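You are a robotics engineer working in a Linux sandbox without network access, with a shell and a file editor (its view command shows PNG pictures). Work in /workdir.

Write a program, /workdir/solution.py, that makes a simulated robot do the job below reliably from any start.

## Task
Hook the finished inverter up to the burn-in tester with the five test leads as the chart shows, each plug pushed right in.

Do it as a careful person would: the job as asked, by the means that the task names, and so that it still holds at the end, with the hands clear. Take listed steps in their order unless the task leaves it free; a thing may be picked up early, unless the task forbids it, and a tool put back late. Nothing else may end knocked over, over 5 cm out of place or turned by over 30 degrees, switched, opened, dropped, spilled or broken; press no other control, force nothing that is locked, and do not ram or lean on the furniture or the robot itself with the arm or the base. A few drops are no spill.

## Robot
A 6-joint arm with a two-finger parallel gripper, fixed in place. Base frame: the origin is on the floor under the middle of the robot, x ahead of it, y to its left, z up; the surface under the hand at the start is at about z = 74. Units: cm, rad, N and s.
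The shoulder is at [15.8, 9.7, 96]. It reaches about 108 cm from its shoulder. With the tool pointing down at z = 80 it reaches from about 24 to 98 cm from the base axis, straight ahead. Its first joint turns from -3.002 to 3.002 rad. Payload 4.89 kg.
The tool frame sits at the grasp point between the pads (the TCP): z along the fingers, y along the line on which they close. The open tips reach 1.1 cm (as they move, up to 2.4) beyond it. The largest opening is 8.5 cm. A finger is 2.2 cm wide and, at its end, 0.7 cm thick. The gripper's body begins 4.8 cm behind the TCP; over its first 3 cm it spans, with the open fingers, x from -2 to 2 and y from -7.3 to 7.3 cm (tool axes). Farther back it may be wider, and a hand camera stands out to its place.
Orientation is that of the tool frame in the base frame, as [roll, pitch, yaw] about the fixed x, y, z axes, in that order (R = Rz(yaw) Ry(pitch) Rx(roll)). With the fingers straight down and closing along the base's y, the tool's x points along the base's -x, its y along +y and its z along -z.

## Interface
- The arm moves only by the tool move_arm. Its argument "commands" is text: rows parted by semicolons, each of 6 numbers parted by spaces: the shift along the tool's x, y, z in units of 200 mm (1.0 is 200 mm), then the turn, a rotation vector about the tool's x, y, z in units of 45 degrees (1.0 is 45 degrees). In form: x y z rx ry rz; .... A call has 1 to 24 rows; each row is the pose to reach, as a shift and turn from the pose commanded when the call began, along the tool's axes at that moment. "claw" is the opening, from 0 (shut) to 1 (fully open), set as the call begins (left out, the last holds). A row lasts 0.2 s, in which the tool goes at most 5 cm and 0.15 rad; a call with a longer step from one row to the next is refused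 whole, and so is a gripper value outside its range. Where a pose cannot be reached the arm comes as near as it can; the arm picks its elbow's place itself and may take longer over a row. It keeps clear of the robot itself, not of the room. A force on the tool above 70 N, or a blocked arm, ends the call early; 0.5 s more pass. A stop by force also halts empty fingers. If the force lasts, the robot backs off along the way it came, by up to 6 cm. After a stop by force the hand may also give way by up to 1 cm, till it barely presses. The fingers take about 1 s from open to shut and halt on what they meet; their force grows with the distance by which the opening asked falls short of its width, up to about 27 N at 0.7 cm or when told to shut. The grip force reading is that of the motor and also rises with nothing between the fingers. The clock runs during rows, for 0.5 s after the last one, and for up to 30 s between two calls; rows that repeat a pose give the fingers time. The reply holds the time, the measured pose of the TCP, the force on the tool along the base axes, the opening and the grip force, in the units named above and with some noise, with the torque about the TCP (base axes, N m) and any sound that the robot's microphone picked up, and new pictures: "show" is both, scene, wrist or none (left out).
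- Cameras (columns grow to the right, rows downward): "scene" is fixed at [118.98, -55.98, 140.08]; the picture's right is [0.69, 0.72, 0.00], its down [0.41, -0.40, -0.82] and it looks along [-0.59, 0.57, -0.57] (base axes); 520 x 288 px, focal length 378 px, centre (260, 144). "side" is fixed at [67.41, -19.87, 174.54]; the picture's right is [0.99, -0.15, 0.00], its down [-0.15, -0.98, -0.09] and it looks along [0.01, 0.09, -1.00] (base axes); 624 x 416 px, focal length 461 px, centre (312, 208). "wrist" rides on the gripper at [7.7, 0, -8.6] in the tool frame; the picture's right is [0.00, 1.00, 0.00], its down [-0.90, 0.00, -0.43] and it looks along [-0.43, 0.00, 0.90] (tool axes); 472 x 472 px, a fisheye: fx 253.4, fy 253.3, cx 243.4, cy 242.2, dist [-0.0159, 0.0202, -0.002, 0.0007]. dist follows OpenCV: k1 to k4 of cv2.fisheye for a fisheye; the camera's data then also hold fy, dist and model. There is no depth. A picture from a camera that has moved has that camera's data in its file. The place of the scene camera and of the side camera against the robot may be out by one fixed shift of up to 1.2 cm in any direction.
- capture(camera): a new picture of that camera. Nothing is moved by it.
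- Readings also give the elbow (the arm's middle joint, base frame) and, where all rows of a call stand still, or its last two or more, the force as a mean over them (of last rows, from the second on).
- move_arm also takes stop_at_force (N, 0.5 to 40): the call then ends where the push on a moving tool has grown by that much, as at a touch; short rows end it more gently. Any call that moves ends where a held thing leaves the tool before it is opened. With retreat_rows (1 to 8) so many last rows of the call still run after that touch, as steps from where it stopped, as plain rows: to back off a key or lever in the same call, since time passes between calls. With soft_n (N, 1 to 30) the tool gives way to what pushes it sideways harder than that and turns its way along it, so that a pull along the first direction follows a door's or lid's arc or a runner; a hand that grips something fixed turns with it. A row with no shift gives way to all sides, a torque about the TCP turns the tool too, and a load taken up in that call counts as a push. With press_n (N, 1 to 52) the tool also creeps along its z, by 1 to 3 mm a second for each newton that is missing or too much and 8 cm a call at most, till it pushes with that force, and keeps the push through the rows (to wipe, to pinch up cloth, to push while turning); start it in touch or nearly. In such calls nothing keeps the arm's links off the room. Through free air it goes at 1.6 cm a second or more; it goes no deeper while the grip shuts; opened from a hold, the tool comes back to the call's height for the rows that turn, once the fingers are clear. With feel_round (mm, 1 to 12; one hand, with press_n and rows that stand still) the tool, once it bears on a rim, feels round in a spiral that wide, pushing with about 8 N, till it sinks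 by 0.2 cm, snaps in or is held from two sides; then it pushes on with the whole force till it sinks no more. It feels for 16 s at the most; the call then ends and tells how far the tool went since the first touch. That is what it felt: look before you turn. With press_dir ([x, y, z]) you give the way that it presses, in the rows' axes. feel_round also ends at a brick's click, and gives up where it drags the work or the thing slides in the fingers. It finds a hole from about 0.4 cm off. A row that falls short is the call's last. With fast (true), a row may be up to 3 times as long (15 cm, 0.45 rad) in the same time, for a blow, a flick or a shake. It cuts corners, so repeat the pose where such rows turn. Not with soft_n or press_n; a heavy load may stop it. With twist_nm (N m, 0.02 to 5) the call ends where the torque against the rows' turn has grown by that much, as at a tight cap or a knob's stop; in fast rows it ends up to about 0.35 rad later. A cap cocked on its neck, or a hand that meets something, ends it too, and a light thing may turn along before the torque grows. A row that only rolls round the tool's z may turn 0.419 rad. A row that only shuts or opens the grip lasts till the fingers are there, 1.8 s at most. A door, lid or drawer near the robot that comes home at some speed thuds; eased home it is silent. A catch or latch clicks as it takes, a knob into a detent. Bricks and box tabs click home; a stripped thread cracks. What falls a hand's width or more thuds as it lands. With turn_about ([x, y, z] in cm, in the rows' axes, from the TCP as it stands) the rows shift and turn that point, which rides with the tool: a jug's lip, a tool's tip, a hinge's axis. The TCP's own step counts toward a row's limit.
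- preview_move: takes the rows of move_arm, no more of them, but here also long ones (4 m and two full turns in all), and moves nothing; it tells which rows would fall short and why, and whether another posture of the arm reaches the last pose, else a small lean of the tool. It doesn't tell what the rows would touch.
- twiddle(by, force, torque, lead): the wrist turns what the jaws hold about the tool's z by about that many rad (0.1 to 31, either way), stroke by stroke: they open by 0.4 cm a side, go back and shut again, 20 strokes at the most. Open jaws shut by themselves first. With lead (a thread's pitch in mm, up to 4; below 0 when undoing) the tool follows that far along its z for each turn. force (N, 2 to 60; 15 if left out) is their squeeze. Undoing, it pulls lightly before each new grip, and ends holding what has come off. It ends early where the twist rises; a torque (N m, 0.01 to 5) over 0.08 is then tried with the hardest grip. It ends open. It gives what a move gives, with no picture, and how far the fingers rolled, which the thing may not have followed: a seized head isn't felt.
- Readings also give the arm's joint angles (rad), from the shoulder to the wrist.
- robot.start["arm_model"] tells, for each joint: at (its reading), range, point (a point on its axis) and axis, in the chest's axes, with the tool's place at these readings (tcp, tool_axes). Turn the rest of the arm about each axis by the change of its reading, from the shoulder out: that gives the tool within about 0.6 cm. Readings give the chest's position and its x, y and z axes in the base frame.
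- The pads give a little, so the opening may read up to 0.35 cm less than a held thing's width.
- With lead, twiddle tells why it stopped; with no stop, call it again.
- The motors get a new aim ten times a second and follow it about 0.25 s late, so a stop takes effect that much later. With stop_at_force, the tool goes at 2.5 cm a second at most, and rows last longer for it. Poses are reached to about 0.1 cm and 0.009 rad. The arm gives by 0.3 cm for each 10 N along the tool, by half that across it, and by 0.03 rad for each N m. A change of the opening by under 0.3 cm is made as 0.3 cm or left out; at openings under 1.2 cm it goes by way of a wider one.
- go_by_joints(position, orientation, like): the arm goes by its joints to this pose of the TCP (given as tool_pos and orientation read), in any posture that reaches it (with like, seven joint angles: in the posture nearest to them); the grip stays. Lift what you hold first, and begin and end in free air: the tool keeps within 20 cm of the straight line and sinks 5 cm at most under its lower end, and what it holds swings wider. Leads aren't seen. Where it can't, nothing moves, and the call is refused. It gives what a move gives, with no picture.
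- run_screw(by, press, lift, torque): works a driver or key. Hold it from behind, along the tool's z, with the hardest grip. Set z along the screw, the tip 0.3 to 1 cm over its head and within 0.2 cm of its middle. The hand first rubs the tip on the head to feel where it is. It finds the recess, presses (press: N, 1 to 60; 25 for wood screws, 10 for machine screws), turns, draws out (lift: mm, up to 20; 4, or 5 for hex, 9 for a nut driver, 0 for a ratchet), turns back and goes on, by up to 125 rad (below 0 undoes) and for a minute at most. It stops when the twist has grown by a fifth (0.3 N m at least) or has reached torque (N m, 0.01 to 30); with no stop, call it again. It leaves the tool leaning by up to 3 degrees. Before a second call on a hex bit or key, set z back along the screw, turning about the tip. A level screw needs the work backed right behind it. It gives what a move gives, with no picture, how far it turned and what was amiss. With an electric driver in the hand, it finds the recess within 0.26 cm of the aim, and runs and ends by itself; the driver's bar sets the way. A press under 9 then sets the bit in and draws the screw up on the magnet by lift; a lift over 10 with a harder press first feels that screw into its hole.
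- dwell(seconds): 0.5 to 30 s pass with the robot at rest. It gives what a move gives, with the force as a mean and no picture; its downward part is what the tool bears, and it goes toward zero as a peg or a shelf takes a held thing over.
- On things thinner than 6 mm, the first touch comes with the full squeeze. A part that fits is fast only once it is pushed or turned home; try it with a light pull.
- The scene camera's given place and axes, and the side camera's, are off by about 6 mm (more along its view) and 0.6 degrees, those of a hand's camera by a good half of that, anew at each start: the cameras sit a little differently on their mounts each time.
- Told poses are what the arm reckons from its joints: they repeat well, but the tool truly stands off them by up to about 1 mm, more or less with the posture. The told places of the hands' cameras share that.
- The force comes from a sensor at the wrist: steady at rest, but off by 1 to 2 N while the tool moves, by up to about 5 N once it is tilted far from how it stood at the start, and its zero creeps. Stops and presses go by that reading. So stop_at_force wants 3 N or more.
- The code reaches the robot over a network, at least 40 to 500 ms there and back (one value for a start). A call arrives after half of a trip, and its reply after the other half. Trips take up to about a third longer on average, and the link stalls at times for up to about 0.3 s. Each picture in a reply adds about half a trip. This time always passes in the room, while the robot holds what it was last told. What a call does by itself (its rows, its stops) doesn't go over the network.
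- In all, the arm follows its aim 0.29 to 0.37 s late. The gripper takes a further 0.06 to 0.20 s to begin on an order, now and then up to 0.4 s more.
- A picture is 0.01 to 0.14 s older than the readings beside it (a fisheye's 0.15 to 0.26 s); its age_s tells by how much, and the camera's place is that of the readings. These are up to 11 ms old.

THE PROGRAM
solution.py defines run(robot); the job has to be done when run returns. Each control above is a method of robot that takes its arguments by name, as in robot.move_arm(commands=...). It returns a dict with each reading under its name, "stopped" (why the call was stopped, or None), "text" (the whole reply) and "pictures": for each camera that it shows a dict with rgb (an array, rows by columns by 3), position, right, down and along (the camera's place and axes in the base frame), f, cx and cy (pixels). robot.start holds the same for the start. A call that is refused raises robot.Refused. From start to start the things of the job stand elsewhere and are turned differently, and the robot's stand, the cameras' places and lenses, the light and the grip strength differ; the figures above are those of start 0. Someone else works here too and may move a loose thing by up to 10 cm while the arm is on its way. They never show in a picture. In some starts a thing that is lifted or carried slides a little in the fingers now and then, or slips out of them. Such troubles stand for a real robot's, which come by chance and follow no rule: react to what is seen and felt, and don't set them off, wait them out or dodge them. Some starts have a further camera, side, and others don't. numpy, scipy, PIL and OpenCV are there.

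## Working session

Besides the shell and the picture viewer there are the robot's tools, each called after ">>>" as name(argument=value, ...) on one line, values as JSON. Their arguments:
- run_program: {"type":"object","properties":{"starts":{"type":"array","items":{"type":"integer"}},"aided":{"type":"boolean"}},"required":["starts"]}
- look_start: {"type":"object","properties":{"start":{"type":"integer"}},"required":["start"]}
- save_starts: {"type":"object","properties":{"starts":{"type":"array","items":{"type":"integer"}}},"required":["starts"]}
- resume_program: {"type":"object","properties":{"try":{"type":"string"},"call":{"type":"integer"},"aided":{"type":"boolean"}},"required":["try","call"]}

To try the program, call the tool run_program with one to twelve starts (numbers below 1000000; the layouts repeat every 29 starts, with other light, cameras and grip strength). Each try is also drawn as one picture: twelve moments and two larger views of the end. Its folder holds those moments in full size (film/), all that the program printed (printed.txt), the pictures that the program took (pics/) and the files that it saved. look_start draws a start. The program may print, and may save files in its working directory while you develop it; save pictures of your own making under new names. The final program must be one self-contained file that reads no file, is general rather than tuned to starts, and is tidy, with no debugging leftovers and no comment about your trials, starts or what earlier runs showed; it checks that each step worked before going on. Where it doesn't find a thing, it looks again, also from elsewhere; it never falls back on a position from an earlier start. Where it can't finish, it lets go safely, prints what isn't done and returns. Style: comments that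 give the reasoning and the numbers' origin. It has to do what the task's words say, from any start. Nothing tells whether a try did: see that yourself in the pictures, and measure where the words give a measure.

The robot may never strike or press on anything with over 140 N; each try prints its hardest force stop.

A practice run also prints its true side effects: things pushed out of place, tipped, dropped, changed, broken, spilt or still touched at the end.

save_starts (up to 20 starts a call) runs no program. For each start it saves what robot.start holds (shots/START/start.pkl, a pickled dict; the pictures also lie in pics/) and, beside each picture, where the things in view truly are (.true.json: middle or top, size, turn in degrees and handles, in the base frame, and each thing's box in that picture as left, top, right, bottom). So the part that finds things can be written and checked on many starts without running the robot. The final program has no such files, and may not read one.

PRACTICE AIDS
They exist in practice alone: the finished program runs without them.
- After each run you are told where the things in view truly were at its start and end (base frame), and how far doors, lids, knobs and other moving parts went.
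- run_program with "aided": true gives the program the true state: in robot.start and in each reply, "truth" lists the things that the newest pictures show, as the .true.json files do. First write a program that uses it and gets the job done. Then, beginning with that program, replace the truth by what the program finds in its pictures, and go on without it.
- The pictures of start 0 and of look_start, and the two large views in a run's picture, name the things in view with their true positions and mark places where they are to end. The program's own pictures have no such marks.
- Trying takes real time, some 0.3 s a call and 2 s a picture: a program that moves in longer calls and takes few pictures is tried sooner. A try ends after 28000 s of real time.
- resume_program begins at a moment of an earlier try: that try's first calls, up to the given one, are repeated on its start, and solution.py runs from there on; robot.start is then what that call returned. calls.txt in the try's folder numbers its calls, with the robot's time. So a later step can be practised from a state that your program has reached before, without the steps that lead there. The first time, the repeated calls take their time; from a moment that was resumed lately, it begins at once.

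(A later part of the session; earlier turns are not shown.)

View /workdir/view/a.png

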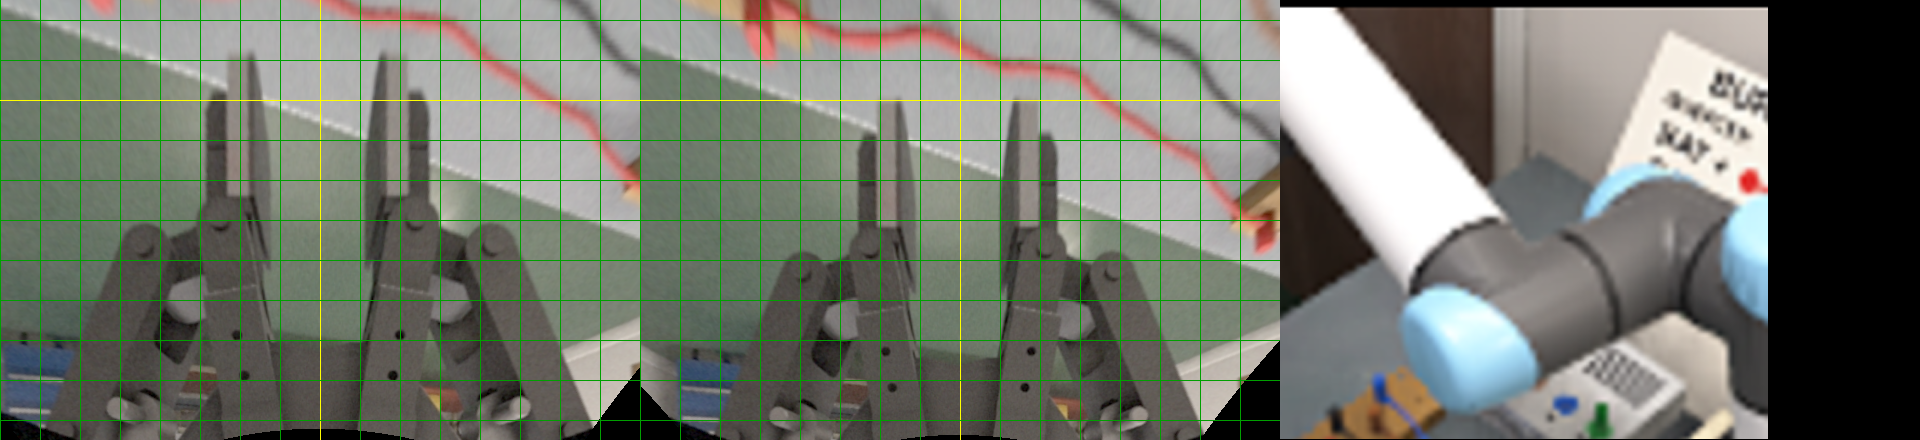

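```bash
cd /workdir/dev; wc -l main.py; sed -n 1,420p main.py
```

```text
1058 main.py
"""Hooks the inverter up to the burn-in tester with the five test leads, as the chart shows.

The wrist camera surveys the bench and calibrates itself on the coloured socket rings. The names on
the chart are matched with the names printed at the sockets. Each plug is then drawn from its rack,
felt into its socket and pressed until it is heard to snap. A plug that slips away is searched for,
picked up and stood upright again. Lengths are in cm, angles in degrees.
"""
import contextlib
import itertools
import math
from collections import namedtuple

import cv2
import numpy as np
from scipy import ndimage
from scipy.optimize import least_squares
from scipy.spatial.transform import Rotation

# Sizes of the equipment, measured in calibrated pictures.
BENCH_Z = 74.0          # from the task; a first guess only, the survey triangulates the height
BOX_HEIGHT = 5.2        # inverter and tester
RING_R = 1.15           # coloured ring round a socket; the chart's dots are as large
LABEL_OFFSET = 2.1      # a socket's name is printed this far in front of it
PLUG_R = 0.65
PLUG_BODY = 3.2
PLUG_PIN = 1.8
SLEEVE_AT = 2.3         # the cable's sleeve leaves the plug's side this far under its top
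RACKED_TOP = 5.4        # top of a plug in its rack, over the bench
CHART_HEIGHT = 27.0

# The hand.
GRIP_AHEAD = 1.0        # the grip point, the middle of the shut pads, lies this far beyond the TCP
FINGERTIP = 1.4         # and the shut tips this far beyond the grip point (2.4 beyond the TCP)
FINGER_HALF = 1.1       # half a finger's width
GRIP_DEPTH = 1.2        # grip point under a plug's top: the tips then stay 0.6 over rack or panel
CLAW = 0.35             # a 3 cm opening takes a plug and still passes between its neighbours
CAGE = 0.21             # 1.8 cm: a lying plug is free but cannot roll or turn away
REGRIP_LEAN = 60        # the most that keeps the gripper's body over the plugs that are in
ROW_SHIFT, ROW_TURN = 4.5, 0.14     # cm and rad a row, a little under move_arm's limits

HUES = {"red": 0.0, "brown": 22.0, "green": 130.0, "blue": 222.0}
HUE_WINDOWS = {"red": 8.0, "brown": 5.0, "green": 20.0, "blue": 20.0}   # the racks' wood is 11 from brown
COLOURS = [*HUES, "black"]
SURE = 0.16             # a stray plug's score when body and sleeve show by 0.6 and 0.45
UP = np.array([0.0, 0.0, 1.0])
LEVEL = np.eye(3)

Ring = namedtuple("Ring", "place colour rim rgb")
Grip = namedtuple("Grip", "axes tip")   # for going in: the tool's axes, and from the grip point to the pin's tip


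class Pose(namedtuple("Pose", "top axis cable score")):
    """Of a plug: its top face, the ways toward its pin and along its cable, and how clearly it showed."""

    @property
    def middle(self):
        return self.top + PLUG_BODY / 2 * self.axis


class Setback(Exception):
    """A step did not work; the message says what was seen or felt."""


# ---------------------------------------------------------------- geometry

def unit(vectors):
    return np.asarray(vectors, float) / (np.linalg.norm(vectors, axis=-1, keepdims=True) + 1e-9)


def distance(a, b):
    return float(np.linalg.norm(np.subtract(a, b)))


def heading(vector):
    return math.degrees(math.atan2(vector[1], vector[0]))


def compass(degrees):
    return np.array([math.cos(math.radians(degrees)), math.sin(math.radians(degrees)), 0.0])


def wrap(degrees):
    return (degrees + 180) % 360 - 180


def turn(axis, degrees):
    return Rotation.from_rotvec(math.radians(degrees) * unit(axis)).as_matrix()


def spokes(count):
    return np.array([compass(360 * k / count) for k in range(count)])


def grid(centre, half_u, half_v, step, axes=LEVEL):
    """Points of a plane, laid out like a picture: axes[0] to the right, axes[1] upward."""
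    u, v = np.meshgrid(np.arange(-half_u, half_u, step), np.arange(half_v, -half_v, -step))
    return centre + u[..., None] * axes[0] + v[..., None] * axes[1]


def peaks(score, least, size):
    found = zip(*np.nonzero((score >= least) & (score == ndimage.maximum_filter(score, size))))
    return sorted(found, key=lambda at: -score[at])


def ramp(value, low, high):
    return np.clip((value - low) / (high - low), 0, 1)


def hand_axes(yaw, lean=0.0, toward=None):
    """Tool axes with the fingers down and the camera behind them, looking toward the heading `yaw`.

    The fingers lean by `lean` toward the heading `toward`, by default `yaw`.
    """
    hinge = np.cross(compass(yaw if toward is None else toward), UP)
    return turn(hinge, lean) @ turn(UP, yaw) @ np.diag([-1.0, 1.0, -1.0])


# ---------------------------------------------------------------- pictures

class View:
    """A picture with its camera. `mount` corrects the told pose: a shift and a turn in camera axes."""

    def __init__(self, picture, mount):
        self.rgb = picture["rgb"].astype(np.float32)
        self.told_place = np.array(picture["position"], float)
        self.told_axes = Rotation.from_matrix([picture["right"], picture["down"], picture["along"]]).as_matrix()
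        self.focal = np.array([picture["f"], picture.get("fy", picture["f"])])
        self.centre = np.array([picture["cx"], picture["cy"]])
        self.dist = picture.get("dist")
        self.mount = mount

    def without_gripper(self):
        """Blanks the wrist picture's dark corners and the wedge that the fingers fill (in rad off axis)."""
        rows, cols = np.indices(self.rgb.shape[:2])
        right, down = (cols - self.centre[0]) / self.focal[0], (rows - self.centre[1]) / self.focal[1]
        fingers = down > 0.055 + 0.5 * np.maximum(np.abs(right) - 0.22, 0)
        self.rgb[fingers | (np.hypot(right, down) > 1.1)] = np.nan
        return self

    def pose(self, mount=None):
        mount = self.mount if mount is None else mount
        return (self.told_place + mount[:3] @ self.told_axes,
                Rotation.from_rotvec(mount[3:]).as_matrix() @ self.told_axes)

    def project(self, points, mount=None):
        place, axes = self.pose(mount)
        local = (points - place) @ axes.T
        off_axis = np.maximum(np.hypot(local[..., 0], local[..., 1]), 1e-9)
        if self.dist is None:
            radius = off_axis / np.maximum(local[..., 2], 1e-3)
        else:
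            angle = np.minimum(np.arctan2(off_axis, local[..., 2]), 1.6)
            radius = angle * np.polyval([*self.dist[::-1], 1.0], angle ** 2)
        return local[..., :2] * (radius / off_axis)[..., None] * self.focal + self.centre

    def sample(self, points, image=None):
        """The colours (or `image`'s values) at a two-dimensional array of points; NaN out of sight."""
        pixels = self.project(points).astype(np.float32)
        return cv2.remap(self.rgb if image is None else image, pixels[..., 0], pixels[..., 1], cv2.INTER_LINEAR,
                         borderValue=(np.nan,) * 3)

    def shows(self, place, radius):
        return bool(np.isfinite(self.sample(place + radius * spokes(8)[None])).all())


def hsv(rgb):
    """Hue in degrees, saturation from 0 to 1 and value from 0 to 255."""
    flat = np.nan_to_num(rgb).astype(np.float32).reshape(1, -1, 3)
    return np.moveaxis(cv2.cvtColor(flat, cv2.COLOR_RGB2HSV).reshape(np.shape(rgb)), -1, 0)


def name_colour(rgb):
    hue, saturation, _ = hsv(rgb)
    return "black" if saturation < 0.3 else min(HUES, key=lambda name: abs(wrap(hue - HUES[name])))


# ---------------------------------------------------------------- sockets

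def fit_rim(view, centre, axes):
    """Fits a circle to the dark-to-light edge round `centre`; gives its middle and the share of rim on it."""
    ways = spokes(48)
    radii = RING_R + np.arange(-0.5, 0.51, 0.025)
    terms = np.c_[ways[:, :2], np.ones(len(ways))]      # shift in the plane, change of radius
    for _ in range(2):
        profiles = view.sample(centre + (ways @ axes)[:, None] * radii[:, None]).sum(-1)
        edge = np.nan_to_num(ndimage.gaussian_filter1d(profiles, 2.0, axis=1, order=1))[:, 4:-4]
        weight = np.clip(edge.max(1) / max(np.percentile(edge.max(1), 70), 1e-6), 0, 1)
        found = radii[4:-4][edge.argmax(1)] - RING_R
        fit = np.zeros(3)
        for tolerance in (0.3, 0.2, 0.12, 0.08, 0.05, 0.05):    # a cable across the rim drops out by steps
            trusted = terms.T * weight / (1 + ((found - terms @ fit) / tolerance) ** 2) ** 2
            fit = np.linalg.solve(trusted @ terms + np.diag([0.1, 0.1, 2.0]), trusted @ found)
        centre = centre + fit[:2] @ axes[:2]
    return centre, float(np.mean((np.abs(found - terms @ fit) < 0.09) & (weight > 0.3)))


def find_rings(view, centre, half, least, axes=LEVEL):
    """Coloured discs on a light ground in a plane, with at least the share `least` of their rim in sight."""
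    step = 0.15
    points = grid(centre, half, half, step, axes)
    light = np.log(view.sample(points).min(-1) + 8)

    def light_at(offset):
        warp = np.float32([[1, 0, -offset[0] / step], [0, 1, offset[1] / step]])
        return cv2.warpAffine(light, warp, light.shape[::-1], borderValue=np.nan)

    # Each spoke casts one vote at most, so that a few strong edges cannot pass for a disc.
    votes = [np.clip((light_at(way * (RING_R + 0.3)) - light_at(way * (RING_R - 0.3))) / 0.3, -1, 1)
             for way in spokes(16)]
    rings = []
    for at in peaks(cv2.GaussianBlur(np.nan_to_num(votes).mean(0), (0, 0), 1.0), least, 15):
        place, rim = fit_rim(view, points[at], axes)
        band = view.sample(place + 0.75 * (spokes(24) @ axes)[None])[0]
        if rim >= least and np.isfinite(band).any():
            rgb = np.nanmedian(band, 0)
            rings.append(Ring(place, name_colour(rgb), rim, rgb))
    return rings


def follow_rings(views, centre):
    """For each ring that at least three views agree on, its sightings by the view's index.

    The chart's dots lie in another plane, so they land somewhere else in each view and drop out.
    """
    tracks = []
    for index, view in enumerate(views):
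        for ring in find_rings(view, centre, 36, 0.85):
            near = [track for track in tracks if index not in track
                    and any(distance(ring.place, other.place) < 1.5 for other in track.values())]
            if near:
                near[0][index] = ring
            else:
                tracks.append({index: ring})
    return [track for track in tracks if len(track) >= 3]


def adjust(views, tracks):
    """Fits the rings' places and the camera's mount to all sightings; also gives the misfit in pixels."""
    seen = [[k for k, track in enumerate(tracks) if index in track] for index in range(len(views))]
    pixels = [view.project(np.reshape([tracks[k][index].place for k in seen[index]], (-1, 3)))
              for index, view in enumerate(views)]
    first = np.array([next(iter(track.values())).place for track in tracks])

    def places(guess):
        return np.c_[guess[7:].reshape(-1, 2), np.full(len(tracks), guess[6])]

    def misses(guess):
        return np.concatenate([(view.project(places(guess)[ks], guess[:6]) - at).ravel()
                               for view, ks, at in zip(views, seen, pixels)])

    # Rims are good to 0.2 px; by the task's figures the mount is some 0.35 cm and 0.007 rad off.
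    best = least_squares(lambda guess: np.r_[misses(guess) / 0.2, guess[:3] / 0.35, guess[3:6] / 0.007],
                         np.r_[views[0].mount, first[0, 2], first[:, :2].ravel()], loss="soft_l1", x_scale="jac").x
    return places(best), best[:6], np.percentile(np.abs(misses(best)), 90)


def calibrate(views, centre):
    """Finds the sockets and corrects the views' mount, whose told value is too rough for a 0.4 cm hole.

    The hand is turned differently in each view, so the rings agree only for the true mount.
    """
    for _ in range(2):      # the second round sees the rings through the corrected camera
        tracks = follow_rings(views, centre)
        if len(tracks) < 2 * len(COLOURS):
            raise Setback(f"only {len(tracks)} sockets were seen")
        places, mount, misfit = adjust(views, tracks)
        centre = places.mean(0)
        for view in views:
            view.mount = mount
    # The first and last view show everything, so a box that was moved meanwhile is missing from one.
    if misfit > 1.0 or any(sum(index not in track for track in tracks) > 2 for index in (0, len(views) - 1)):
        raise Setback("the pictures of the sockets do not agree")
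    colours = [np.median([ring.rgb for ring in track.values()], 0) for track in tracks]
    return [Ring(place, name_colour(rgb), 1.0, rgb) for place, rgb in zip(places, colours)]


class Box:
    """The inverter or the tester as a rigid pattern of rings, which someone may shift."""

    def __init__(self, name, rings):
        self.name = name
        self.places = np.array([ring.place for ring in rings])
        self.colours = [ring.colour for ring in rings]

    def laid_on(self, pairs):
        """The pattern, shifted and turned onto pairs of (its socket's index, ring seen)."""
        weights = np.array([ring.rim for _, ring in pairs]) ** 4
        old, new = self.places[[k for k, _ in pairs]], np.array([ring.place for _, ring in pairs])
        old_middle, new_middle = weights @ old / weights.sum(), weights @ new / weights.sum()
        a, b = old - old_middle, new - new_middle
        angle = heading([weights @ np.sum(a * b, 1), weights @ np.cross(a, b)[:, 2]]) if len(pairs) > 1 else 0.0
        return (self.places - old_middle) @ turn(UP, angle).T + new_middle

    def follow(self, view):
        """Updates the box's place from a picture; gives the indices of the sockets that were seen."""
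        rings = find_rings(view, self.places.mean(0), 24, 0.5)
        pairs = [(k, ring) for k, colour in enumerate(self.colours) for ring in rings if ring.colour == colour]

        def agreeing(places):
            return [(k, ring) for k, ring in pairs if distance(places[k], ring.place) < 0.5]

        best = agreeing(self.places)
        for (j, a), (k, b) in itertools.combinations(pairs, 2):
            if j != k and abs(distance(a.place, b.place) - distance(*self.places[[j, k]])) < 0.4:
                others = agreeing(self.laid_on([(j, a), (k, b)]))
                if len(others) > max(len(best), 2):     # any two rings fit somewhere; a move takes three
                    best = others
        if best:
            self.places = self.laid_on(best)
        return [k for k, _ in best]


# ---------------------------------------------------------------- chart

def lettering(view, centre, half_u, half_v, axes):
    """The line of print in a patch, cut to its outline and scaled to one size for comparing.

    Blur makes a minus sign faint, so there is one version for each of two ink thresholds.
    """
    grey = view.sample(grid(centre, half_u, half_v, half_v / 30, axes)).mean(-1)
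    if not np.isfinite(grey).all():
        return []
    ink = 1 - grey / (ndimage.grey_closing(grey, 30) + 1)       # closing over half the height leaves bare paper
    versions = []
    for share in (0.3, 0.45):
        blots, _ = ndimage.label(ink > max(share * np.percentile(ink, 99), 0.05))
        cut = np.r_[0, blots[0], blots[-1], blots[:, 0], blots[:, -1]]      # bits of rings or of other lines
        rows, cols = np.nonzero(~np.isin(blots, cut))
        if len(rows) > 40:
            line = ink[rows.min():rows.max() + 1, cols.min():cols.max() + 1]
            line = cv2.GaussianBlur(cv2.resize(line, (64, 20), interpolation=cv2.INTER_AREA), (0, 0), 1.5)
            versions.append(unit((line - line.mean()).ravel()))
    return versions


def read_chart(view, centre, axes):
    """For each lead's colour, the print at the left (inverter) and right (tester) end of its bar."""
    entries = {}
    for a, b in itertools.permutations(find_rings(view, centre, 22, 0.6, axes), 2):
        span = (b.place - a.place) @ axes[0]
        if a.colour != b.colour or span < 6:
            continue
        paper = view.sample(a.place + 1.5 * (spokes(8) @ axes)[None]).min(-1).max()
        if not (view.sample(np.linspace(a.place, b.place, 20)[None]).min(-1) < 0.7 * paper).all():
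            continue
        along = unit(b.place - a.place)
        frame = np.array([along, np.cross(axes[2], along), axes[2]])
        # The names begin just past the dots and are up to two thirds as long as the bar.
        entries[a.colour] = [lettering(view, dot.place + way * 0.48 * span * along, 0.38 * span, 0.12 * span, frame)
                             for dot, way in ((a, -1), (b, 1))]
    return entries


def named_socket(name, labels):
    """The key of the label that reads like `name`, or None if none clearly does.

    "24 V" correlates with itself by over 0.9 and with "12 V" by up to 0.8, so the bar is high
    where a colour has more sockets than its lead needs.
    """
    scores = {key: max((a @ b for a in name for b in label), default=0.0) for key, label in labels.items()}
    second, best = ([0.0, 0.0] + sorted(scores.values()))[-2:]
    return max(scores, key=scores.get) if best > max(0.86 if len(labels) > 2 else 0.6, second + 0.08) else None


# ---------------------------------------------------------------- plugs

def likeness(rgb, colour, hues):
    """A measure that is about 1 higher on a lead of that colour than beside it; NaN out of sight.

    Shade and gloss leave the hue alone, so it is compared with `hues`, taken from the socket rings
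    in the same light. Black has no hue; it is just darker than all that is round it.
    """
    hue, saturation, value = hsv(rgb)
    if colour == "black":
        like = -2.0 * np.log(value + 8)
    else:
        like = np.exp(-0.5 * (wrap(hue - hues[colour]) / HUE_WINDOWS[colour]) ** 2) * ramp(saturation, 0.2, 0.4)
    return np.where(np.isfinite(rgb[..., 0]), like, np.nan).astype(np.float32)


def agreed(scores):
    """The mean over the views that show a place; if just one of several does, it counts half."""
    return np.nansum(scores, 0) / np.maximum(np.isfinite(scores).sum(0), min(len(scores), 2))


def upright_score(view, tops, like, strict):
    """How clearly a plug stands under each of a grid of tops, up to 1, by a picture of its likeness.

    It has to stand out on both flanks and beyond its top; if `strict`, all round the far side
    of the top, which no strip of shadow does but its own cable may spoil in a single view.
    """
    side = unit(np.cross(tops - view.pose()[0], UP))
    beyond = np.cross(UP, side)

    def contrast(depth, way):
        inside, outside = (view.sample(tops - depth * UP + reach * way, like) for reach in (0.3, 1.0))
        return np.tanh(1.5 * (inside - outside))

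    flanks = [np.mean([contrast(depth, way) for depth in (0.2, 1.0, 1.8)], 0) for way in (side, -side)]
    rim = [contrast(0.0, way) for way in (beyond, 0.71 * (beyond + side), 0.71 * (beyond - side))]
    return np.min(flanks + (rim if strict else [np.max(rim, 0)]), 0)


def spot_plugs(views, tops, colour, hues, least):
    """Those of a grid of tops under which the views agree on an upright plug, the clearest first."""
    scores = [upright_score(view, tops, likeness(view.rgb, colour, hues), len(views) > 1) for view in views]
    return [tops[at] for at in peaks(ndimage.gaussian_filter(agreed(scores), 0.7), least, 9)]


def outline_strength(view, tops):
    """How well an upright plug's outline lies on the picture's edges, for each of a list of tops."""
    side = unit(np.cross(tops.mean(0) - view.pose()[0], UP))
    outline = [(0.0, way) for way in spokes(20)] + list(itertools.product(np.arange(0.3, 2.5, 0.3), (side, -side)))
    inside, outside = (view.sample(tops[:, None] + [way * (PLUG_R + gap) - depth * UP for depth, way in outline])
                       for gap in (-0.09, 0.09))
    # The root keeps a few strong edges from outweighing many faint ones.
    return np.sqrt(np.linalg.norm(inside - outside, axis=-1)).mean(1)


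def fit_plug(views, top):
```

```bash
cd /workdir/dev; sed -n 420,1100p main.py | head -c 29000
```

```text
def fit_plug(views, top):
    """Refines the top of an upright plug to about 0.2 cm, coarse to fine."""
    views = [view for view in views if view.shows(top, 1.6)]
    for reach in (0.9, 0.15) if views else ():
        tops = grid(top, reach, reach, reach / 9).reshape(-1, 3)
        top = tops[np.nansum([outline_strength(view, tops) for view in views], 0).argmax()]
    return top


class Sighting:
    """Several views of one lead, for finding a plug that may lie anyhow."""

    def __init__(self, views, colour, hues):
        self.pictures = [(view, likeness(view.rgb, colour, hues)) for view in views]

    def stands_in(self, socket):
        """Whether all views show the lead's colour where a plug's top would be; a bare ring fools only one."""
        top, panel = socket + (PLUG_BODY - 0.2) * UP + 0.3 * spokes(8), socket + 2.2 * spokes(16)
        contrasts = [np.median(view.sample(top[None], like)) - np.median(view.sample(panel[None], like))
                     for view, like in self.pictures if view.shows(top[0], 0.7) and view.shows(socket, 2.3)]
        return min(contrasts, default=0) > 0.4

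    def thick_spots(self, points):
        """Those of a block of points where the lead is thicker than its cable but not as wide as a ring."""
        patches = []
        for view, like in self.pictures:
            scale = view.focal[0] / (view.pose()[0][2] - points[..., 2].mean())     # pixels a cm
            discs = [cv2.getStructuringElement(cv2.MORPH_ELLIPSE, (2 * round(r * scale) + 1,) * 2) for r in (0.35, 1.0)]
            narrow, wide = (cv2.morphologyEx(np.nan_to_num(like, nan=np.nanmin(like)), cv2.MORPH_OPEN, disc)
                            for disc in discs)
            patch = np.where(np.isfinite(like), np.tanh(1.5 * (narrow - wide)), np.nan)
            patches.append([view.sample(layer, patch) for layer in points])
        return [points[at] for at in peaks(ndimage.gaussian_filter(agreed(patches), 1.0), 0.2, 7)]

    def body_score(self, middles, axes, blur):
        """How well each body's outline parts the lead's colour from the rest and lies on an edge."""
        scores = []
        for view, like in self.pictures:
            sight = unit(middles - view.pose()[0])
            side = unit(np.cross(sight, axes))
            ahead, bulge = np.cross(side, sight), np.cross(side, axes)
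            bulge *= np.sign(np.sum(bulge * ahead, -1, keepdims=True))      # where an end's rim sticks out
            outline = [(at * axes + way * PLUG_R * side, way * side)
                       for way in (1, -1) for at in (-1.3, -0.45, 0.45, 1.3)]
            outline += [(way * (PLUG_BODY / 2 * axes + PLUG_R * (u * bulge + v * side)), way * (u * ahead + v * side))
                        for way in (1, -1) for u, v, _ in map(compass, (-60, -20, 20, 60))]
            offsets, outward = np.moveaxis(np.array(outline), 1, 0)
            # The hue bleeds over an outline, so it is compared farther out than the plain colours.
            inner, outer = (view.sample(middles + offsets + gap * outward, like) for gap in (-blur - 0.1, blur + 0.2))
            near, far = (view.sample(middles + offsets + gap * outward) for gap in (-blur, blur))
            contrast = np.tanh(1.5 * (inner - outer))
            edge = np.sqrt(np.linalg.norm(near - far, axis=-1) / 100).clip(0, 1) * (contrast > -0.1)
            parts = ((contrast + edge) / 2).reshape(4, 4, -1).mean(1)       # two flanks, two ends
            scores.append(0.7 * parts.mean(0) + 0.3 * parts[:2].min(0))     # any edge makes one flank
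        return agreed(scores)

    def with_cable(self, top, axis, body_score=1.0):
        """The pose of the plug with that top and axis, turned so that its sleeve shows best."""
        across = unit(np.cross(axis, [0.1, 0.2, 1.0]))      # with any vector that the axis is unlikely to be
        ways = spokes(48)[:, :2] @ [across, np.cross(axis, across)]
        sleeves = top + SLEEVE_AT * axis + np.linspace(0.95, 2.0, 4)[:, None, None] * ways
        scores = []
        for view, like in self.pictures:
            beside = 0.55 * unit(np.cross(top - view.pose()[0], ways))
            on, left, right = (view.sample(sleeves + way * beside, like) for way in (0, 1, -1))
            scores.append(np.tanh(1.5 * (on - np.maximum(left, right))).mean(0))
        score = ndimage.gaussian_filter1d(agreed(scores), 1.0, mode="wrap")
        # A ring has no sleeve and a crossing of cables no body, so both have to show.
        return Pose(top, axis, ways[score.argmax()], body_score ** 2 * score.max())

    def fit(self, near):
        """The best pose near a place, by trying ever smaller changes of the dozen best so far."""
        random = np.random.default_rng(0)
        middles, axes = near[None], UP[None]
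        for spread, swing, blur in ((0.7, 9.0, 0.25), (0.4, 0.4, 0.2), (0.3, 0.25, 0.15),
                                    (0.2, 0.15, 0.12), (0.1, 0.1, 0.08), (0.05, 0.05, 0.08)):
            parents = random.integers(len(middles), size=1500)
            middles = np.r_[middles, middles[parents] + random.normal(0, spread, (len(parents), 3))]
            axes = np.r_[axes, unit(axes[parents] + random.normal(0, swing, (len(parents), 3)))]
            scores = self.body_score(middles, axes, blur)
            best = np.argsort(-scores)[:12]
            middles, axes = middles[best], axes[best]
        # The sleeve is near the pin, which tells the two ends apart.
        return max((self.with_cable(middles[0] - PLUG_BODY / 2 * axis, axis, max(scores.max(), 0))
                    for axis in (axes[0], -axes[0])), key=lambda pose: pose.score)


class Plug:
    """One end of a lead: where it stands in its rack and which socket the chart gives it."""

    def __init__(self, colour, rack, other_rack, box, index):
        self.colour, self.box, self.index = colour, box, index
        self.name = f"{colour} lead's plug for the {box.name}"
        self.rack = Pose(rack, -UP, unit(other_rack - rack), 1.0)       # the lead runs straight from rack to rack
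        self.tries = 0
        self.home = False

    @property
    def socket(self):
        return self.box.places[self.index]


# ---------------------------------------------------------------- arm

class Arm:
    """Moves the grip point to poses in the base frame and keeps the latest readings."""

    def __init__(self, robot):
        self.robot = robot
        self.aim = None
        self.snaps = 0
        self.note(robot.start)
        self.camera = self.axes.T @ (np.array(robot.start["pictures"]["wrist"]["position"]) - self.place)

    def note(self, reply):
        self.reply = reply
        self.axes = Rotation.from_euler("xyz", reply["orientation"]).as_matrix()
        self.place = np.array(reply["tool_pos"]) + GRIP_AHEAD * self.axes[:, 2]
        self.gap = reply["finger_gap"]
        self.stopped = reply["stopped"]
        self.snaps += "snap" in str(reply.get("heard"))
        # Rows count from the commanded pose. It is tracked here, but after a stop, a press or a
        # pose out of reach the robot goes on from where it stands.
        if (self.aim is None or self.stopped or distance(self.aim[0], self.place) > 0.2
                or Rotation.from_matrix(self.aim[1].T @ self.axes).magnitude() > 0.015):
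            self.aim = self.place, self.axes

    def move(self, place=None, axes=None, rest=0, **options):
        """Goes in a straight line, then stands for `rest` rows; the options are those of move_arm."""
        start, frame = self.aim
        place = start if place is None else np.asarray(place, float)
        axes = frame if axes is None else axes
        shift = frame.T @ (place - start - GRIP_AHEAD * (axes[:, 2] - frame[:, 2]))
        twist = Rotation.from_matrix(frame.T @ axes).as_rotvec()
        count = max(1, math.ceil(max(np.linalg.norm(shift) / ROW_SHIFT, np.linalg.norm(twist) / ROW_TURN)))
        if count + rest > 24:
            self.move((start + place) / 2, frame @ Rotation.from_rotvec(twist / 2).as_matrix())
            if not self.stopped:
                self.move(place, axes, rest, **options)
            return
        last = np.r_[shift / 20, twist / (np.pi / 4)]
        rows = [last * min(row / count, 1) for row in range(1, count + rest + 1)]
        self.aim = place, axes
        self.note(self.robot.move_arm(commands=";".join(" ".join(f"{value:.5f}" for value in row) for row in rows),
                                      **options))

    def travel(self, place=None, axes=None, **options):
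        """A move through free air, which nothing should stop."""
        self.move(place, axes, **options)
        if self.stopped:
            raise Setback(f"the arm was stopped on its way: {self.stopped}")

    def rise_to(self, z, **options):
        self.travel([*self.aim[0][:2], max(z, self.aim[0][2])], **options)

    def press_down(self, newtons, rows, **options):
        self.move(rest=rows, press_n=newtons, press_dir=[float(part) for part in self.aim[1].T @ -UP], **options)

    def holds_something(self):
        return 0.15 < self.gap < 2.5 and self.reply["gripper_force"] > 5

    def holds_plug(self):
        return abs(self.gap - 2 * PLUG_R) < 0.35    # the give of the pads


# ---------------------------------------------------------------- the job

class HookUp:
    def __init__(self, robot):
        self.robot = robot
        self.arm = Arm(robot)
        self.mount = np.zeros(6)
        self.centre = np.array([65.0, 0.0, BENCH_Z + BOX_HEIGHT])   # middle of the arm's reach, till sockets are seen
        self.along = self.back = None       # along the row of sockets, away from the robot; toward the chart
        self.hues = {}
        self.boxes = []
        self.leads = {}                     # colour: (plug for the inverter, plug for the tester)

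    @property
    def panel_z(self):
        return self.centre[2]

    @property
    def over_chart(self):
        return self.panel_z - BOX_HEIGHT + CHART_HEIGHT + 5

    def look(self, place=None, axes=None, **options):
        """A wrist view from that pose; the extra row lets the arm settle, as the picture lags."""
        self.arm.travel(place, axes, rest=1, show="wrist", **options)
        return View(self.arm.reply["pictures"]["wrist"], self.mount).without_gripper()

    def look_at(self, target, yaw, span, lean=None, toward=None):
        """A view from `span` away with the target well clear of the fingers.

        Unless told otherwise the hand leans away from the robot for far targets and toward it
        for near ones, which keeps all of them in reach.
        """
        if lean is None:
            lean, toward = np.clip(np.hypot(*target[:2]) - 65, -15, 25), heading(target)
        axes = hand_axes(yaw, lean, toward)
        return self.look(target - span * axes[:, 2] - axes @ self.arm.camera, axes)

    def bench_heading(self, degrees):
        """A heading counted from the row of sockets: 90 is toward the chart."""
        return heading(compass(degrees)[:2] @ [self.along, self.back])

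    # ------------------------------------------------------------ survey

    def find_sockets(self):
        """Finds the middle of the sockets, the way their row runs and which side is the front."""
        aims = []
        for camera in ("scene", "side"):
            if camera in self.robot.start["pictures"]:
                picture = self.robot.capture(camera=camera)["pictures"][camera]
                rings = find_rings(View(picture, np.zeros(6)), self.centre, 50, 0.7)
                if len(rings) >= 5:
                    aims.append(np.mean([ring.place for ring in rings], 0))
                    break
        aims += [np.r_[65 * compass(way)[:2], self.panel_z] for way in (0, 30, -30)]
        self.arm.rise_to(self.over_chart, claw=CLAW)
        for aim in aims:
            for _ in range(2):      # a glimpse of some sockets tells where to look next
                view = self.look_at(aim, -90, 38, lean=0)
                places = np.array([ring.place for ring in find_rings(view, aim, 45, 0.85)])
                if len(places) >= 2 * len(COLOURS):
                    return self.take_bearings(view, places)
                if len(places) < 3:
                    break
                aim = places.mean(0)
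        raise Setback("the sockets were not found")

    def take_bearings(self, view, places):
        def in_line(pair):
            return np.sum(np.abs(np.cross(places - pair[0], unit(pair[1] - pair[0]))[:, 2]) < 0.6), distance(*pair)

        def print_on(side):
            return np.nanmedian([view.sample(grid(place + LABEL_OFFSET * side, 0.6, 0.6, 0.1)).mean(-1).std()
                                 for place in places])

        a, b = max(itertools.combinations(places, 2), key=in_line)
        self.centre = places.mean(0)
        self.along = unit(b - a) * math.copysign(1, (b - a) @ self.centre)
        self.back = min((way * np.cross(UP, self.along) for way in (1, -1)), key=print_on)

    def survey(self, shift):
        """Looks the bench over and works out which plug goes where; `shift` varies the viewpoints."""
        self.find_sockets()
        frame = np.array([self.along, self.back, UP])
        origin = self.centre + shift @ frame

        def view_of(u, v, yaw, span):
            return self.look_at(origin + [u, v, 0] @ frame, self.bench_heading(yaw), span)

        # The chart leans back by some 30 degrees behind the boxes; reading it forgives 7 cm of error.
        chart = origin + [0, 19, 8] @ frame
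        text_axes = np.array([np.cross(self.back, UP), self.back, UP])
        views = [self.look_at(origin, self.bench_heading(-90), 38, lean=0)]
        chart_view = self.look_at(chart, self.bench_heading(-90), 28, lean=35, toward=heading(self.back))
        # Each box's print and each rack from close by and from two sides, then all from behind.
        views += [view_of(11, -3, -90, 22), view_of(-16, -6, -75, 23), view_of(-17, -9, 0, 24),
                  view_of(14, -10, 0, 25), view_of(16, -9, 60, 26)]
        self.arm.rise_to(self.over_chart)
        views.append(self.look_at(origin - 4 * self.back, self.bench_heading(90), 38, lean=0))

        rings = calibrate(views, self.centre)
        self.mount = chart_view.mount = views[0].mount
        self.centre = np.mean([ring.place for ring in rings], 0)
        self.hues = {colour: hsv(np.median([ring.rgb for ring in rings if ring.colour == colour] or [UP], 0))[0]
                     for colour in HUES}
        entries = read_chart(chart_view, chart, text_axes @ turn(text_axes[0], 60).T)
        wiring = {}
        for colour, names in entries.items():
            labels = {k: [line for view in views
                          for line in lettering(view, ring.place - LABEL_OFFSET * self.back, 2.1, 0.85, text_axes)]
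                      for k, ring in enumerate(rings) if ring.colour == colour}
            ends = [named_socket(name, labels) for name in names]
            if None not in ends and ends[0] != ends[1]:
                wiring[colour] = ends
        if not wiring:
            raise Setback("the chart could not be read")
        self.pair_up(rings, wiring, self.find_racked_plugs(views, frame))

    def find_racked_plugs(self, views, frame):
        """For each colour the tops of its two plugs, one on either side in front of the boxes."""
        racked, taken = {}, []
        for colour in COLOURS:      # black comes last, as the shaded side of any plug is dark too
            ends = []
            for side in (-1, 1):
                tops = grid(self.centre + [18 * side, -17, RACKED_TOP - BOX_HEIGHT] @ frame, 16, 12, 0.25, frame)
                spots = spot_plugs(views, tops, colour, self.hues, 0.5 if colour == "black" else 0.2)
                ends += [fit_plug(views, top) for top in spots if all(distance(top, other) > 1.5 for other in taken)][:1]
            taken += ends
            if len(ends) == 2:
                racked[colour] = ends
        return racked

    def pair_up(self, rings, wiring, racked):
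        """Sorts the sockets into the two boxes and gives each plug the socket on its own side."""
        def box_of(ring):
            return min((distance(ring.place, rings[ends[side]].place), side)
                       for ends in wiring.values() for side in (0, 1))[1]

        members = [[k for k, ring in enumerate(rings) if box_of(ring) == side] for side in (0, 1)]
        colours = wiring.keys() & racked.keys()
        if len(colours) < len(self.leads):
            raise Setback("it showed less than the one before")
        self.boxes = [Box(name, [rings[k] for k in ks]) for name, ks in zip(("inverter", "tester"), members)]
        self.leads = {}
        for colour in colours:
            tops = sorted(racked[colour], key=lambda top: distance(top, self.boxes[0].places.mean(0)))
            self.leads[colour] = [Plug(colour, tops[side], tops[1 - side], self.boxes[side],
                                       members[side].index(wiring[colour][side])) for side in (0, 1)]

    # ------------------------------------------------------------ an upright plug

    @property
    def clear_z(self):
        """Height at which a pin passes over the plugs that are in."""
        return self.panel_z + PLUG_BODY + 1.3

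    @property
    def carry_z(self):
        return self.clear_z + PLUG_PIN + PLUG_BODY - GRIP_DEPTH

    def partner(self, plug):
        return next(end for end in self.leads[plug.colour] if end is not plug)

    def cable_heading(self, plug):
        """The way the cable should leave the socket: to the front, where it covers no other socket.

        It slants toward the lead's other end, and by more where it must pass a socket in front.
        """
        ahead = (plug.socket - plug.box.places) @ self.back
        slant = 55 if ahead.max() > 4 else 22
        return self.bench_heading(-90 + math.copysign(slant, (self.partner(plug).socket - plug.socket) @ self.along))

    def grip_axes(self, pose):
        """Tool axes with a finger on either side of an upright plug's cable."""
        yaw = heading(pose.cable * math.copysign(1, pose.cable @ self.along))
        # Pointing straight down the arm reaches 98 cm at most, so farther out the hand leans outward.
        return hand_axes(np.clip(yaw, *heading(self.along) + np.array([-45, 45])),
                         20 if np.hypot(*pose.top[:2]) > 80 else 0)

    def sight_in_rack(self, plug):
        """The plug's pose after a last look from close by."""
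        axes, top = self.grip_axes(plug.rack), plug.rack.top
        self.arm.rise_to(self.carry_z)
        view = self.look([*(top - 2 * axes[:, 0])[:2], self.carry_z], axes, claw=CLAW)
        if not spot_plugs([view], grid(top, 1.5, 1.5, 0.25), plug.colour, self.hues, 0.25):
            raise Setback("it is not in its rack")
        seen = fit_plug([view], top)
        # If it has not moved, two sightings are better than one.
        return plug.rack._replace(top=(seen + top) / 2 if distance(seen, top) < 0.5 else seen)

    def draw_out(self, plug, pose):
        """Grips an upright plug and lifts it out of its hole."""
        axes, top = self.grip_axes(pose), pose.top
        self.arm.travel([*top[:2], max(top[2] + 3, self.panel_z + 3)], axes, claw=CLAW)
        self.arm.move(top - GRIP_DEPTH * UP, stop_at_force=6)
        if self.arm.stopped:    # a finger on the cable's sleeve still leaves enough of the plug to grip
            if self.arm.place[2] > top[2]:
                raise Setback("the fingers met something on their way down to it")
            self.arm.travel(self.arm.place + 0.2 * UP)
        self.arm.move(claw=0)
        if not self.arm.holds_plug():
            raise Setback(f"the fingers shut to {self.arm.gap} cm, not on the plug")
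        tip = (top[2] - self.arm.place[2] - PLUG_BODY - PLUG_PIN) * UP
        # Once the pin is out it rises toward the other end, which keeps the lead slack, and away
        # from the bench's edge, as far as 9 cm short of the sockets.
        self.arm.travel(self.arm.aim[0] + (PLUG_PIN + 0.6) * UP)
        ahead = top + 5 * plug.rack.cable + max((self.centre - top) @ self.back - 9, 0) * self.back
        self.arm.travel(np.r_[ahead[:2], self.clear_z] - tip)
        # The hand turns the cable to its heading as far as it can while it faces away from the robot.
        swings = [wrap(self.bench_heading(yaw) - heading(-axes[:, 0])) for yaw in range(-70, 71)]
        swing = min(swings, key=lambda by: abs(wrap(heading(pose.cable) + by - self.cable_heading(plug))))
        return Grip(turn(UP, swing) @ axes, tip)

    def hover(self, plug, grip):
        """Brings the pin over its socket, wherever the box stands by now."""
        for _ in range(4):
            expected = plug.socket
            view = self.look(np.r_[expected[:2], self.clear_z] - grip.tip, grip.axes)
            if not self.arm.holds_plug():
                raise Setback("it slipped out of the fingers")
            seen = plug.box.follow(view)
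            if (plug.index in seen or len(seen) >= 3) and distance(plug.socket, expected) < 1.0:
                return
            if len(seen) < 3:       # from higher up the whole box shows
                plug.box.follow(self.look(self.arm.aim[0] + 6 * UP))
        raise Setback("its socket was not found")

    def push_in(self, plug, grip, forces):
        """Feels the pin into the socket, presses with rising forces until it snaps home, and lets go."""
        for spiral in (4, 8, 12):
            self.hover(plug, grip)
            mouth = plug.socket - grip.tip      # the grip point when the pin is level with the panel
            snaps = self.arm.snaps
            self.arm.travel(mouth + 0.9 * UP)
            self.arm.move(mouth - 0.8 * UP, stop_at_force=4)
            self.arm.press_down(forces[0], 9, feel_round=spiral)
            if self.arm.snaps > snaps or mouth[2] - self.arm.place[2] > 0.6:    # a pin enters 0.5 cm freely
                for newtons in forces[1:]:
                    if self.arm.snaps == snaps:
                        self.arm.press_down(newtons, 9)
                plug.home = self.arm.snaps > snaps
                self.arm.move(claw=CLAW)
                self.arm.rise_to(self.carry_z)
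                return
            self.arm.rise_to(self.carry_z)
        raise Setback("the pin did not find the hole")

    def press_on_top(self, plug):
        """Pushes a plug that stands proud right in with the shut fingertips, where it cannot slide."""
        axes = self.hand_over(plug.socket, self.bench_heading(0))
        seated = plug.socket + PLUG_BODY * UP - FINGERTIP * axes[:, 2]
        snaps = self.arm.snaps
        self.arm.travel([*seated[:2], self.carry_z], axes, claw=0, rest=4)
        self.arm.move(seated - 0.6 * UP, stop_at_force=4)
        if self.arm.stopped:
            self.arm.press_down(48, 12)     # the firmest push fit takes 45 N
            plug.home = self.arm.snaps > snaps or abs(self.arm.place[2] - seated[2]) < 0.4
        self.arm.rise_to(self.carry_z)
        if not plug.home:
            raise Setback("it does not sit in its socket")

    # ------------------------------------------------------------ a stray plug

    @property
    def free_spot(self):
        """A bare place on the inverter's top, behind its sockets and in reach of every lead."""
        return self.boxes[0].places.mean(0) + 4.5 * self.along + 6.5 * self.back

    def hand_over(self, place, yaw):
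        """Tool axes as near to straight down as the arm's reach of 98 cm allows there."""
        return hand_axes(yaw, np.clip(2 * (np.hypot(*place[:2]) - 92), 0, 20), heading(place))

    def views_round(self, place, offsets, span):
        """Views of places on the panels' level, at offsets from `place` along the row and toward the chart."""
        self.arm.rise_to(self.carry_z, claw=CLAW)
        return [self.look_at(np.r_[place[:2], self.panel_z] + u * self.along + v * self.back,
                             self.bench_heading(-75), span) for u, v in offsets]

    def scan(self, shift=0):
        """Six views that show each part of the bench at least twice."""
        offsets = np.array([(-17, -13), (-17, 0), (0, 0), (0, -13), (18, -13), (18, 0)])
        views = self.views_round(self.centre, offsets + shift, 26)
        for box in self.boxes:
            box.follow(min(views, key=lambda view: distance(view.pose()[0], box.places.mean(0))))
        return views

    def close_up(self, plug, place):
        """Views from four sides, slanting enough to show how the plug tilts."""
        return Sighting(self.views_round(place, [(-10, -2), (0, -7), (9, -2), (0, 6)], 18), plug.colour, self.hues)

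    def search(self, plug):
        """The pose of a plug that is not where it should be."""
        partner = self.partner(plug)
        other = partner.socket if partner.home else partner.rack.top

        def possible(pose):     # neither the lead's other end nor sunk in a box, as a ring seems to be
            on_ring = any(distance(pose.middle[:2], place[:2]) < 2.2 for box in self.boxes for place in box.places)
            return distance(pose.middle[:2], other[:2]) > 1.2 and not (on_ring and pose.middle[2] < self.panel_z + 0.3)

        sighting = Sighting(self.scan(plug.tries % 3 - 1), plug.colour, self.hues)
        block = np.array([grid(self.centre - 9 * self.back + z * UP, 38, 23, 0.4, [self.along, self.back])
                          for z in np.arange(-BOX_HEIGHT - 0.8, PLUG_BODY, 0.4)])
        guesses = [guess for guess in map(sighting.fit, sighting.thick_spots(block)[:30]) if possible(guess)]
        best = None
        for _ in range(4):      # from close by a guess looks up to twice as clear as from afar
            guess = max(guesses, key=lambda pose: pose.score, default=None)
            if guess is None or 2 * guess.score < (best.score if best else SURE / 4):
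                break
            guesses = [other_guess for other_guess in guesses if distance(other_guess.middle, guess.middle) > 2.5]
            pose = self.close_up(plug, guess.middle).fit(guess.middle)
            if possible(pose) and pose.score > (best.score if best else SURE / 2):
                best = pose
        if best is None:
            raise Setback("it was not found")
        return best

    def pinch(self, place, yaw):
        """Shuts the fingers with their tips at `place`, lifts, and tells whether they hold something.

        It also gives the grip point and the tool's axes as they were at the grip.
        """
        # The last joint stops 175 degrees to either side of this heading, so the hand turns in two halves.
        yaw = heading(place) - 15 + np.clip(wrap(yaw - heading(place) + 15), -165, 165)
        half, axes = (self.hand_over(place, part) for part in (yaw / 2, yaw))
        target = place - FINGERTIP * axes[:, 2]
        above = [*target[:2], self.carry_z]
        self.arm.travel(above, half, claw=CLAW)
        self.arm.travel(above, axes)
        self.arm.move(target, stop_at_force=4)
        if self.arm.stopped:    # shutting moves the tips on a little
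            self.arm.travel(self.arm.place + 0.2 * UP)
        if self.arm.place[2] < target[2] + 0.7:
            self.arm.move(claw=0)
        gripped = self.arm.place
        self.arm.travel(above)
        self.arm.travel(above, half)
        return (gripped, axes) if self.arm.holds_something() else None

    def pick_up(self, plug, pose):
        """Lifts a stray plug with the camera on the side of its pin; gives its top and axis in the tool's axes.

        Where the fingers cannot get down beside it they try further along it, and then take its cable.
        """
        # An upright plug mostly leans on the front of a box, so there the fingers close along the row.
        toward_pin = compass(heading(pose.axis + 0.25 * pose.axis[2] * self.back))
        flatness = 1 - pose.axis[2] ** 2
        # The pads cover the top 1.6 cm, short of the sleeve, and reach 0.5 cm under a level axis.
        tips = pose.top + 1.6 * pose.axis - flatness * (FINGER_HALF * toward_pin + 0.5 * UP)
        grips = [(tips + shift * toward_pin, heading(-toward_pin)) for shift in (0, 0.7, -0.7)]
        grips += [(pose.top + SLEEVE_AT * pose.axis + out * pose.cable - 0.4 * UP, heading(pose.cable))
                  for out in (2.1, 3.2)]
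        for place, yaw in grips[::-1] if plug.tries % 3 == 1 else grips:
            held = self.pinch(place, yaw)
            if held:
                gripped, axes = held
                return (pose.top - gripped) @ axes, pose.axis @ axes
        raise Setback("the fingers could not get hold of it")

    def regrip(self, top, axis):
        """Lays the plug flat and swings the hand down round it, so that it can be held upright afterwards.

        The fingers open only a little meanwhile: between them the cable cannot turn the plug away.
        """
        yaw, first = self.bench_heading(0), 90 - math.degrees(math.atan2(axis[0], axis[2]))
        axes = hand_axes(yaw, -first)
        laid = self.f
```

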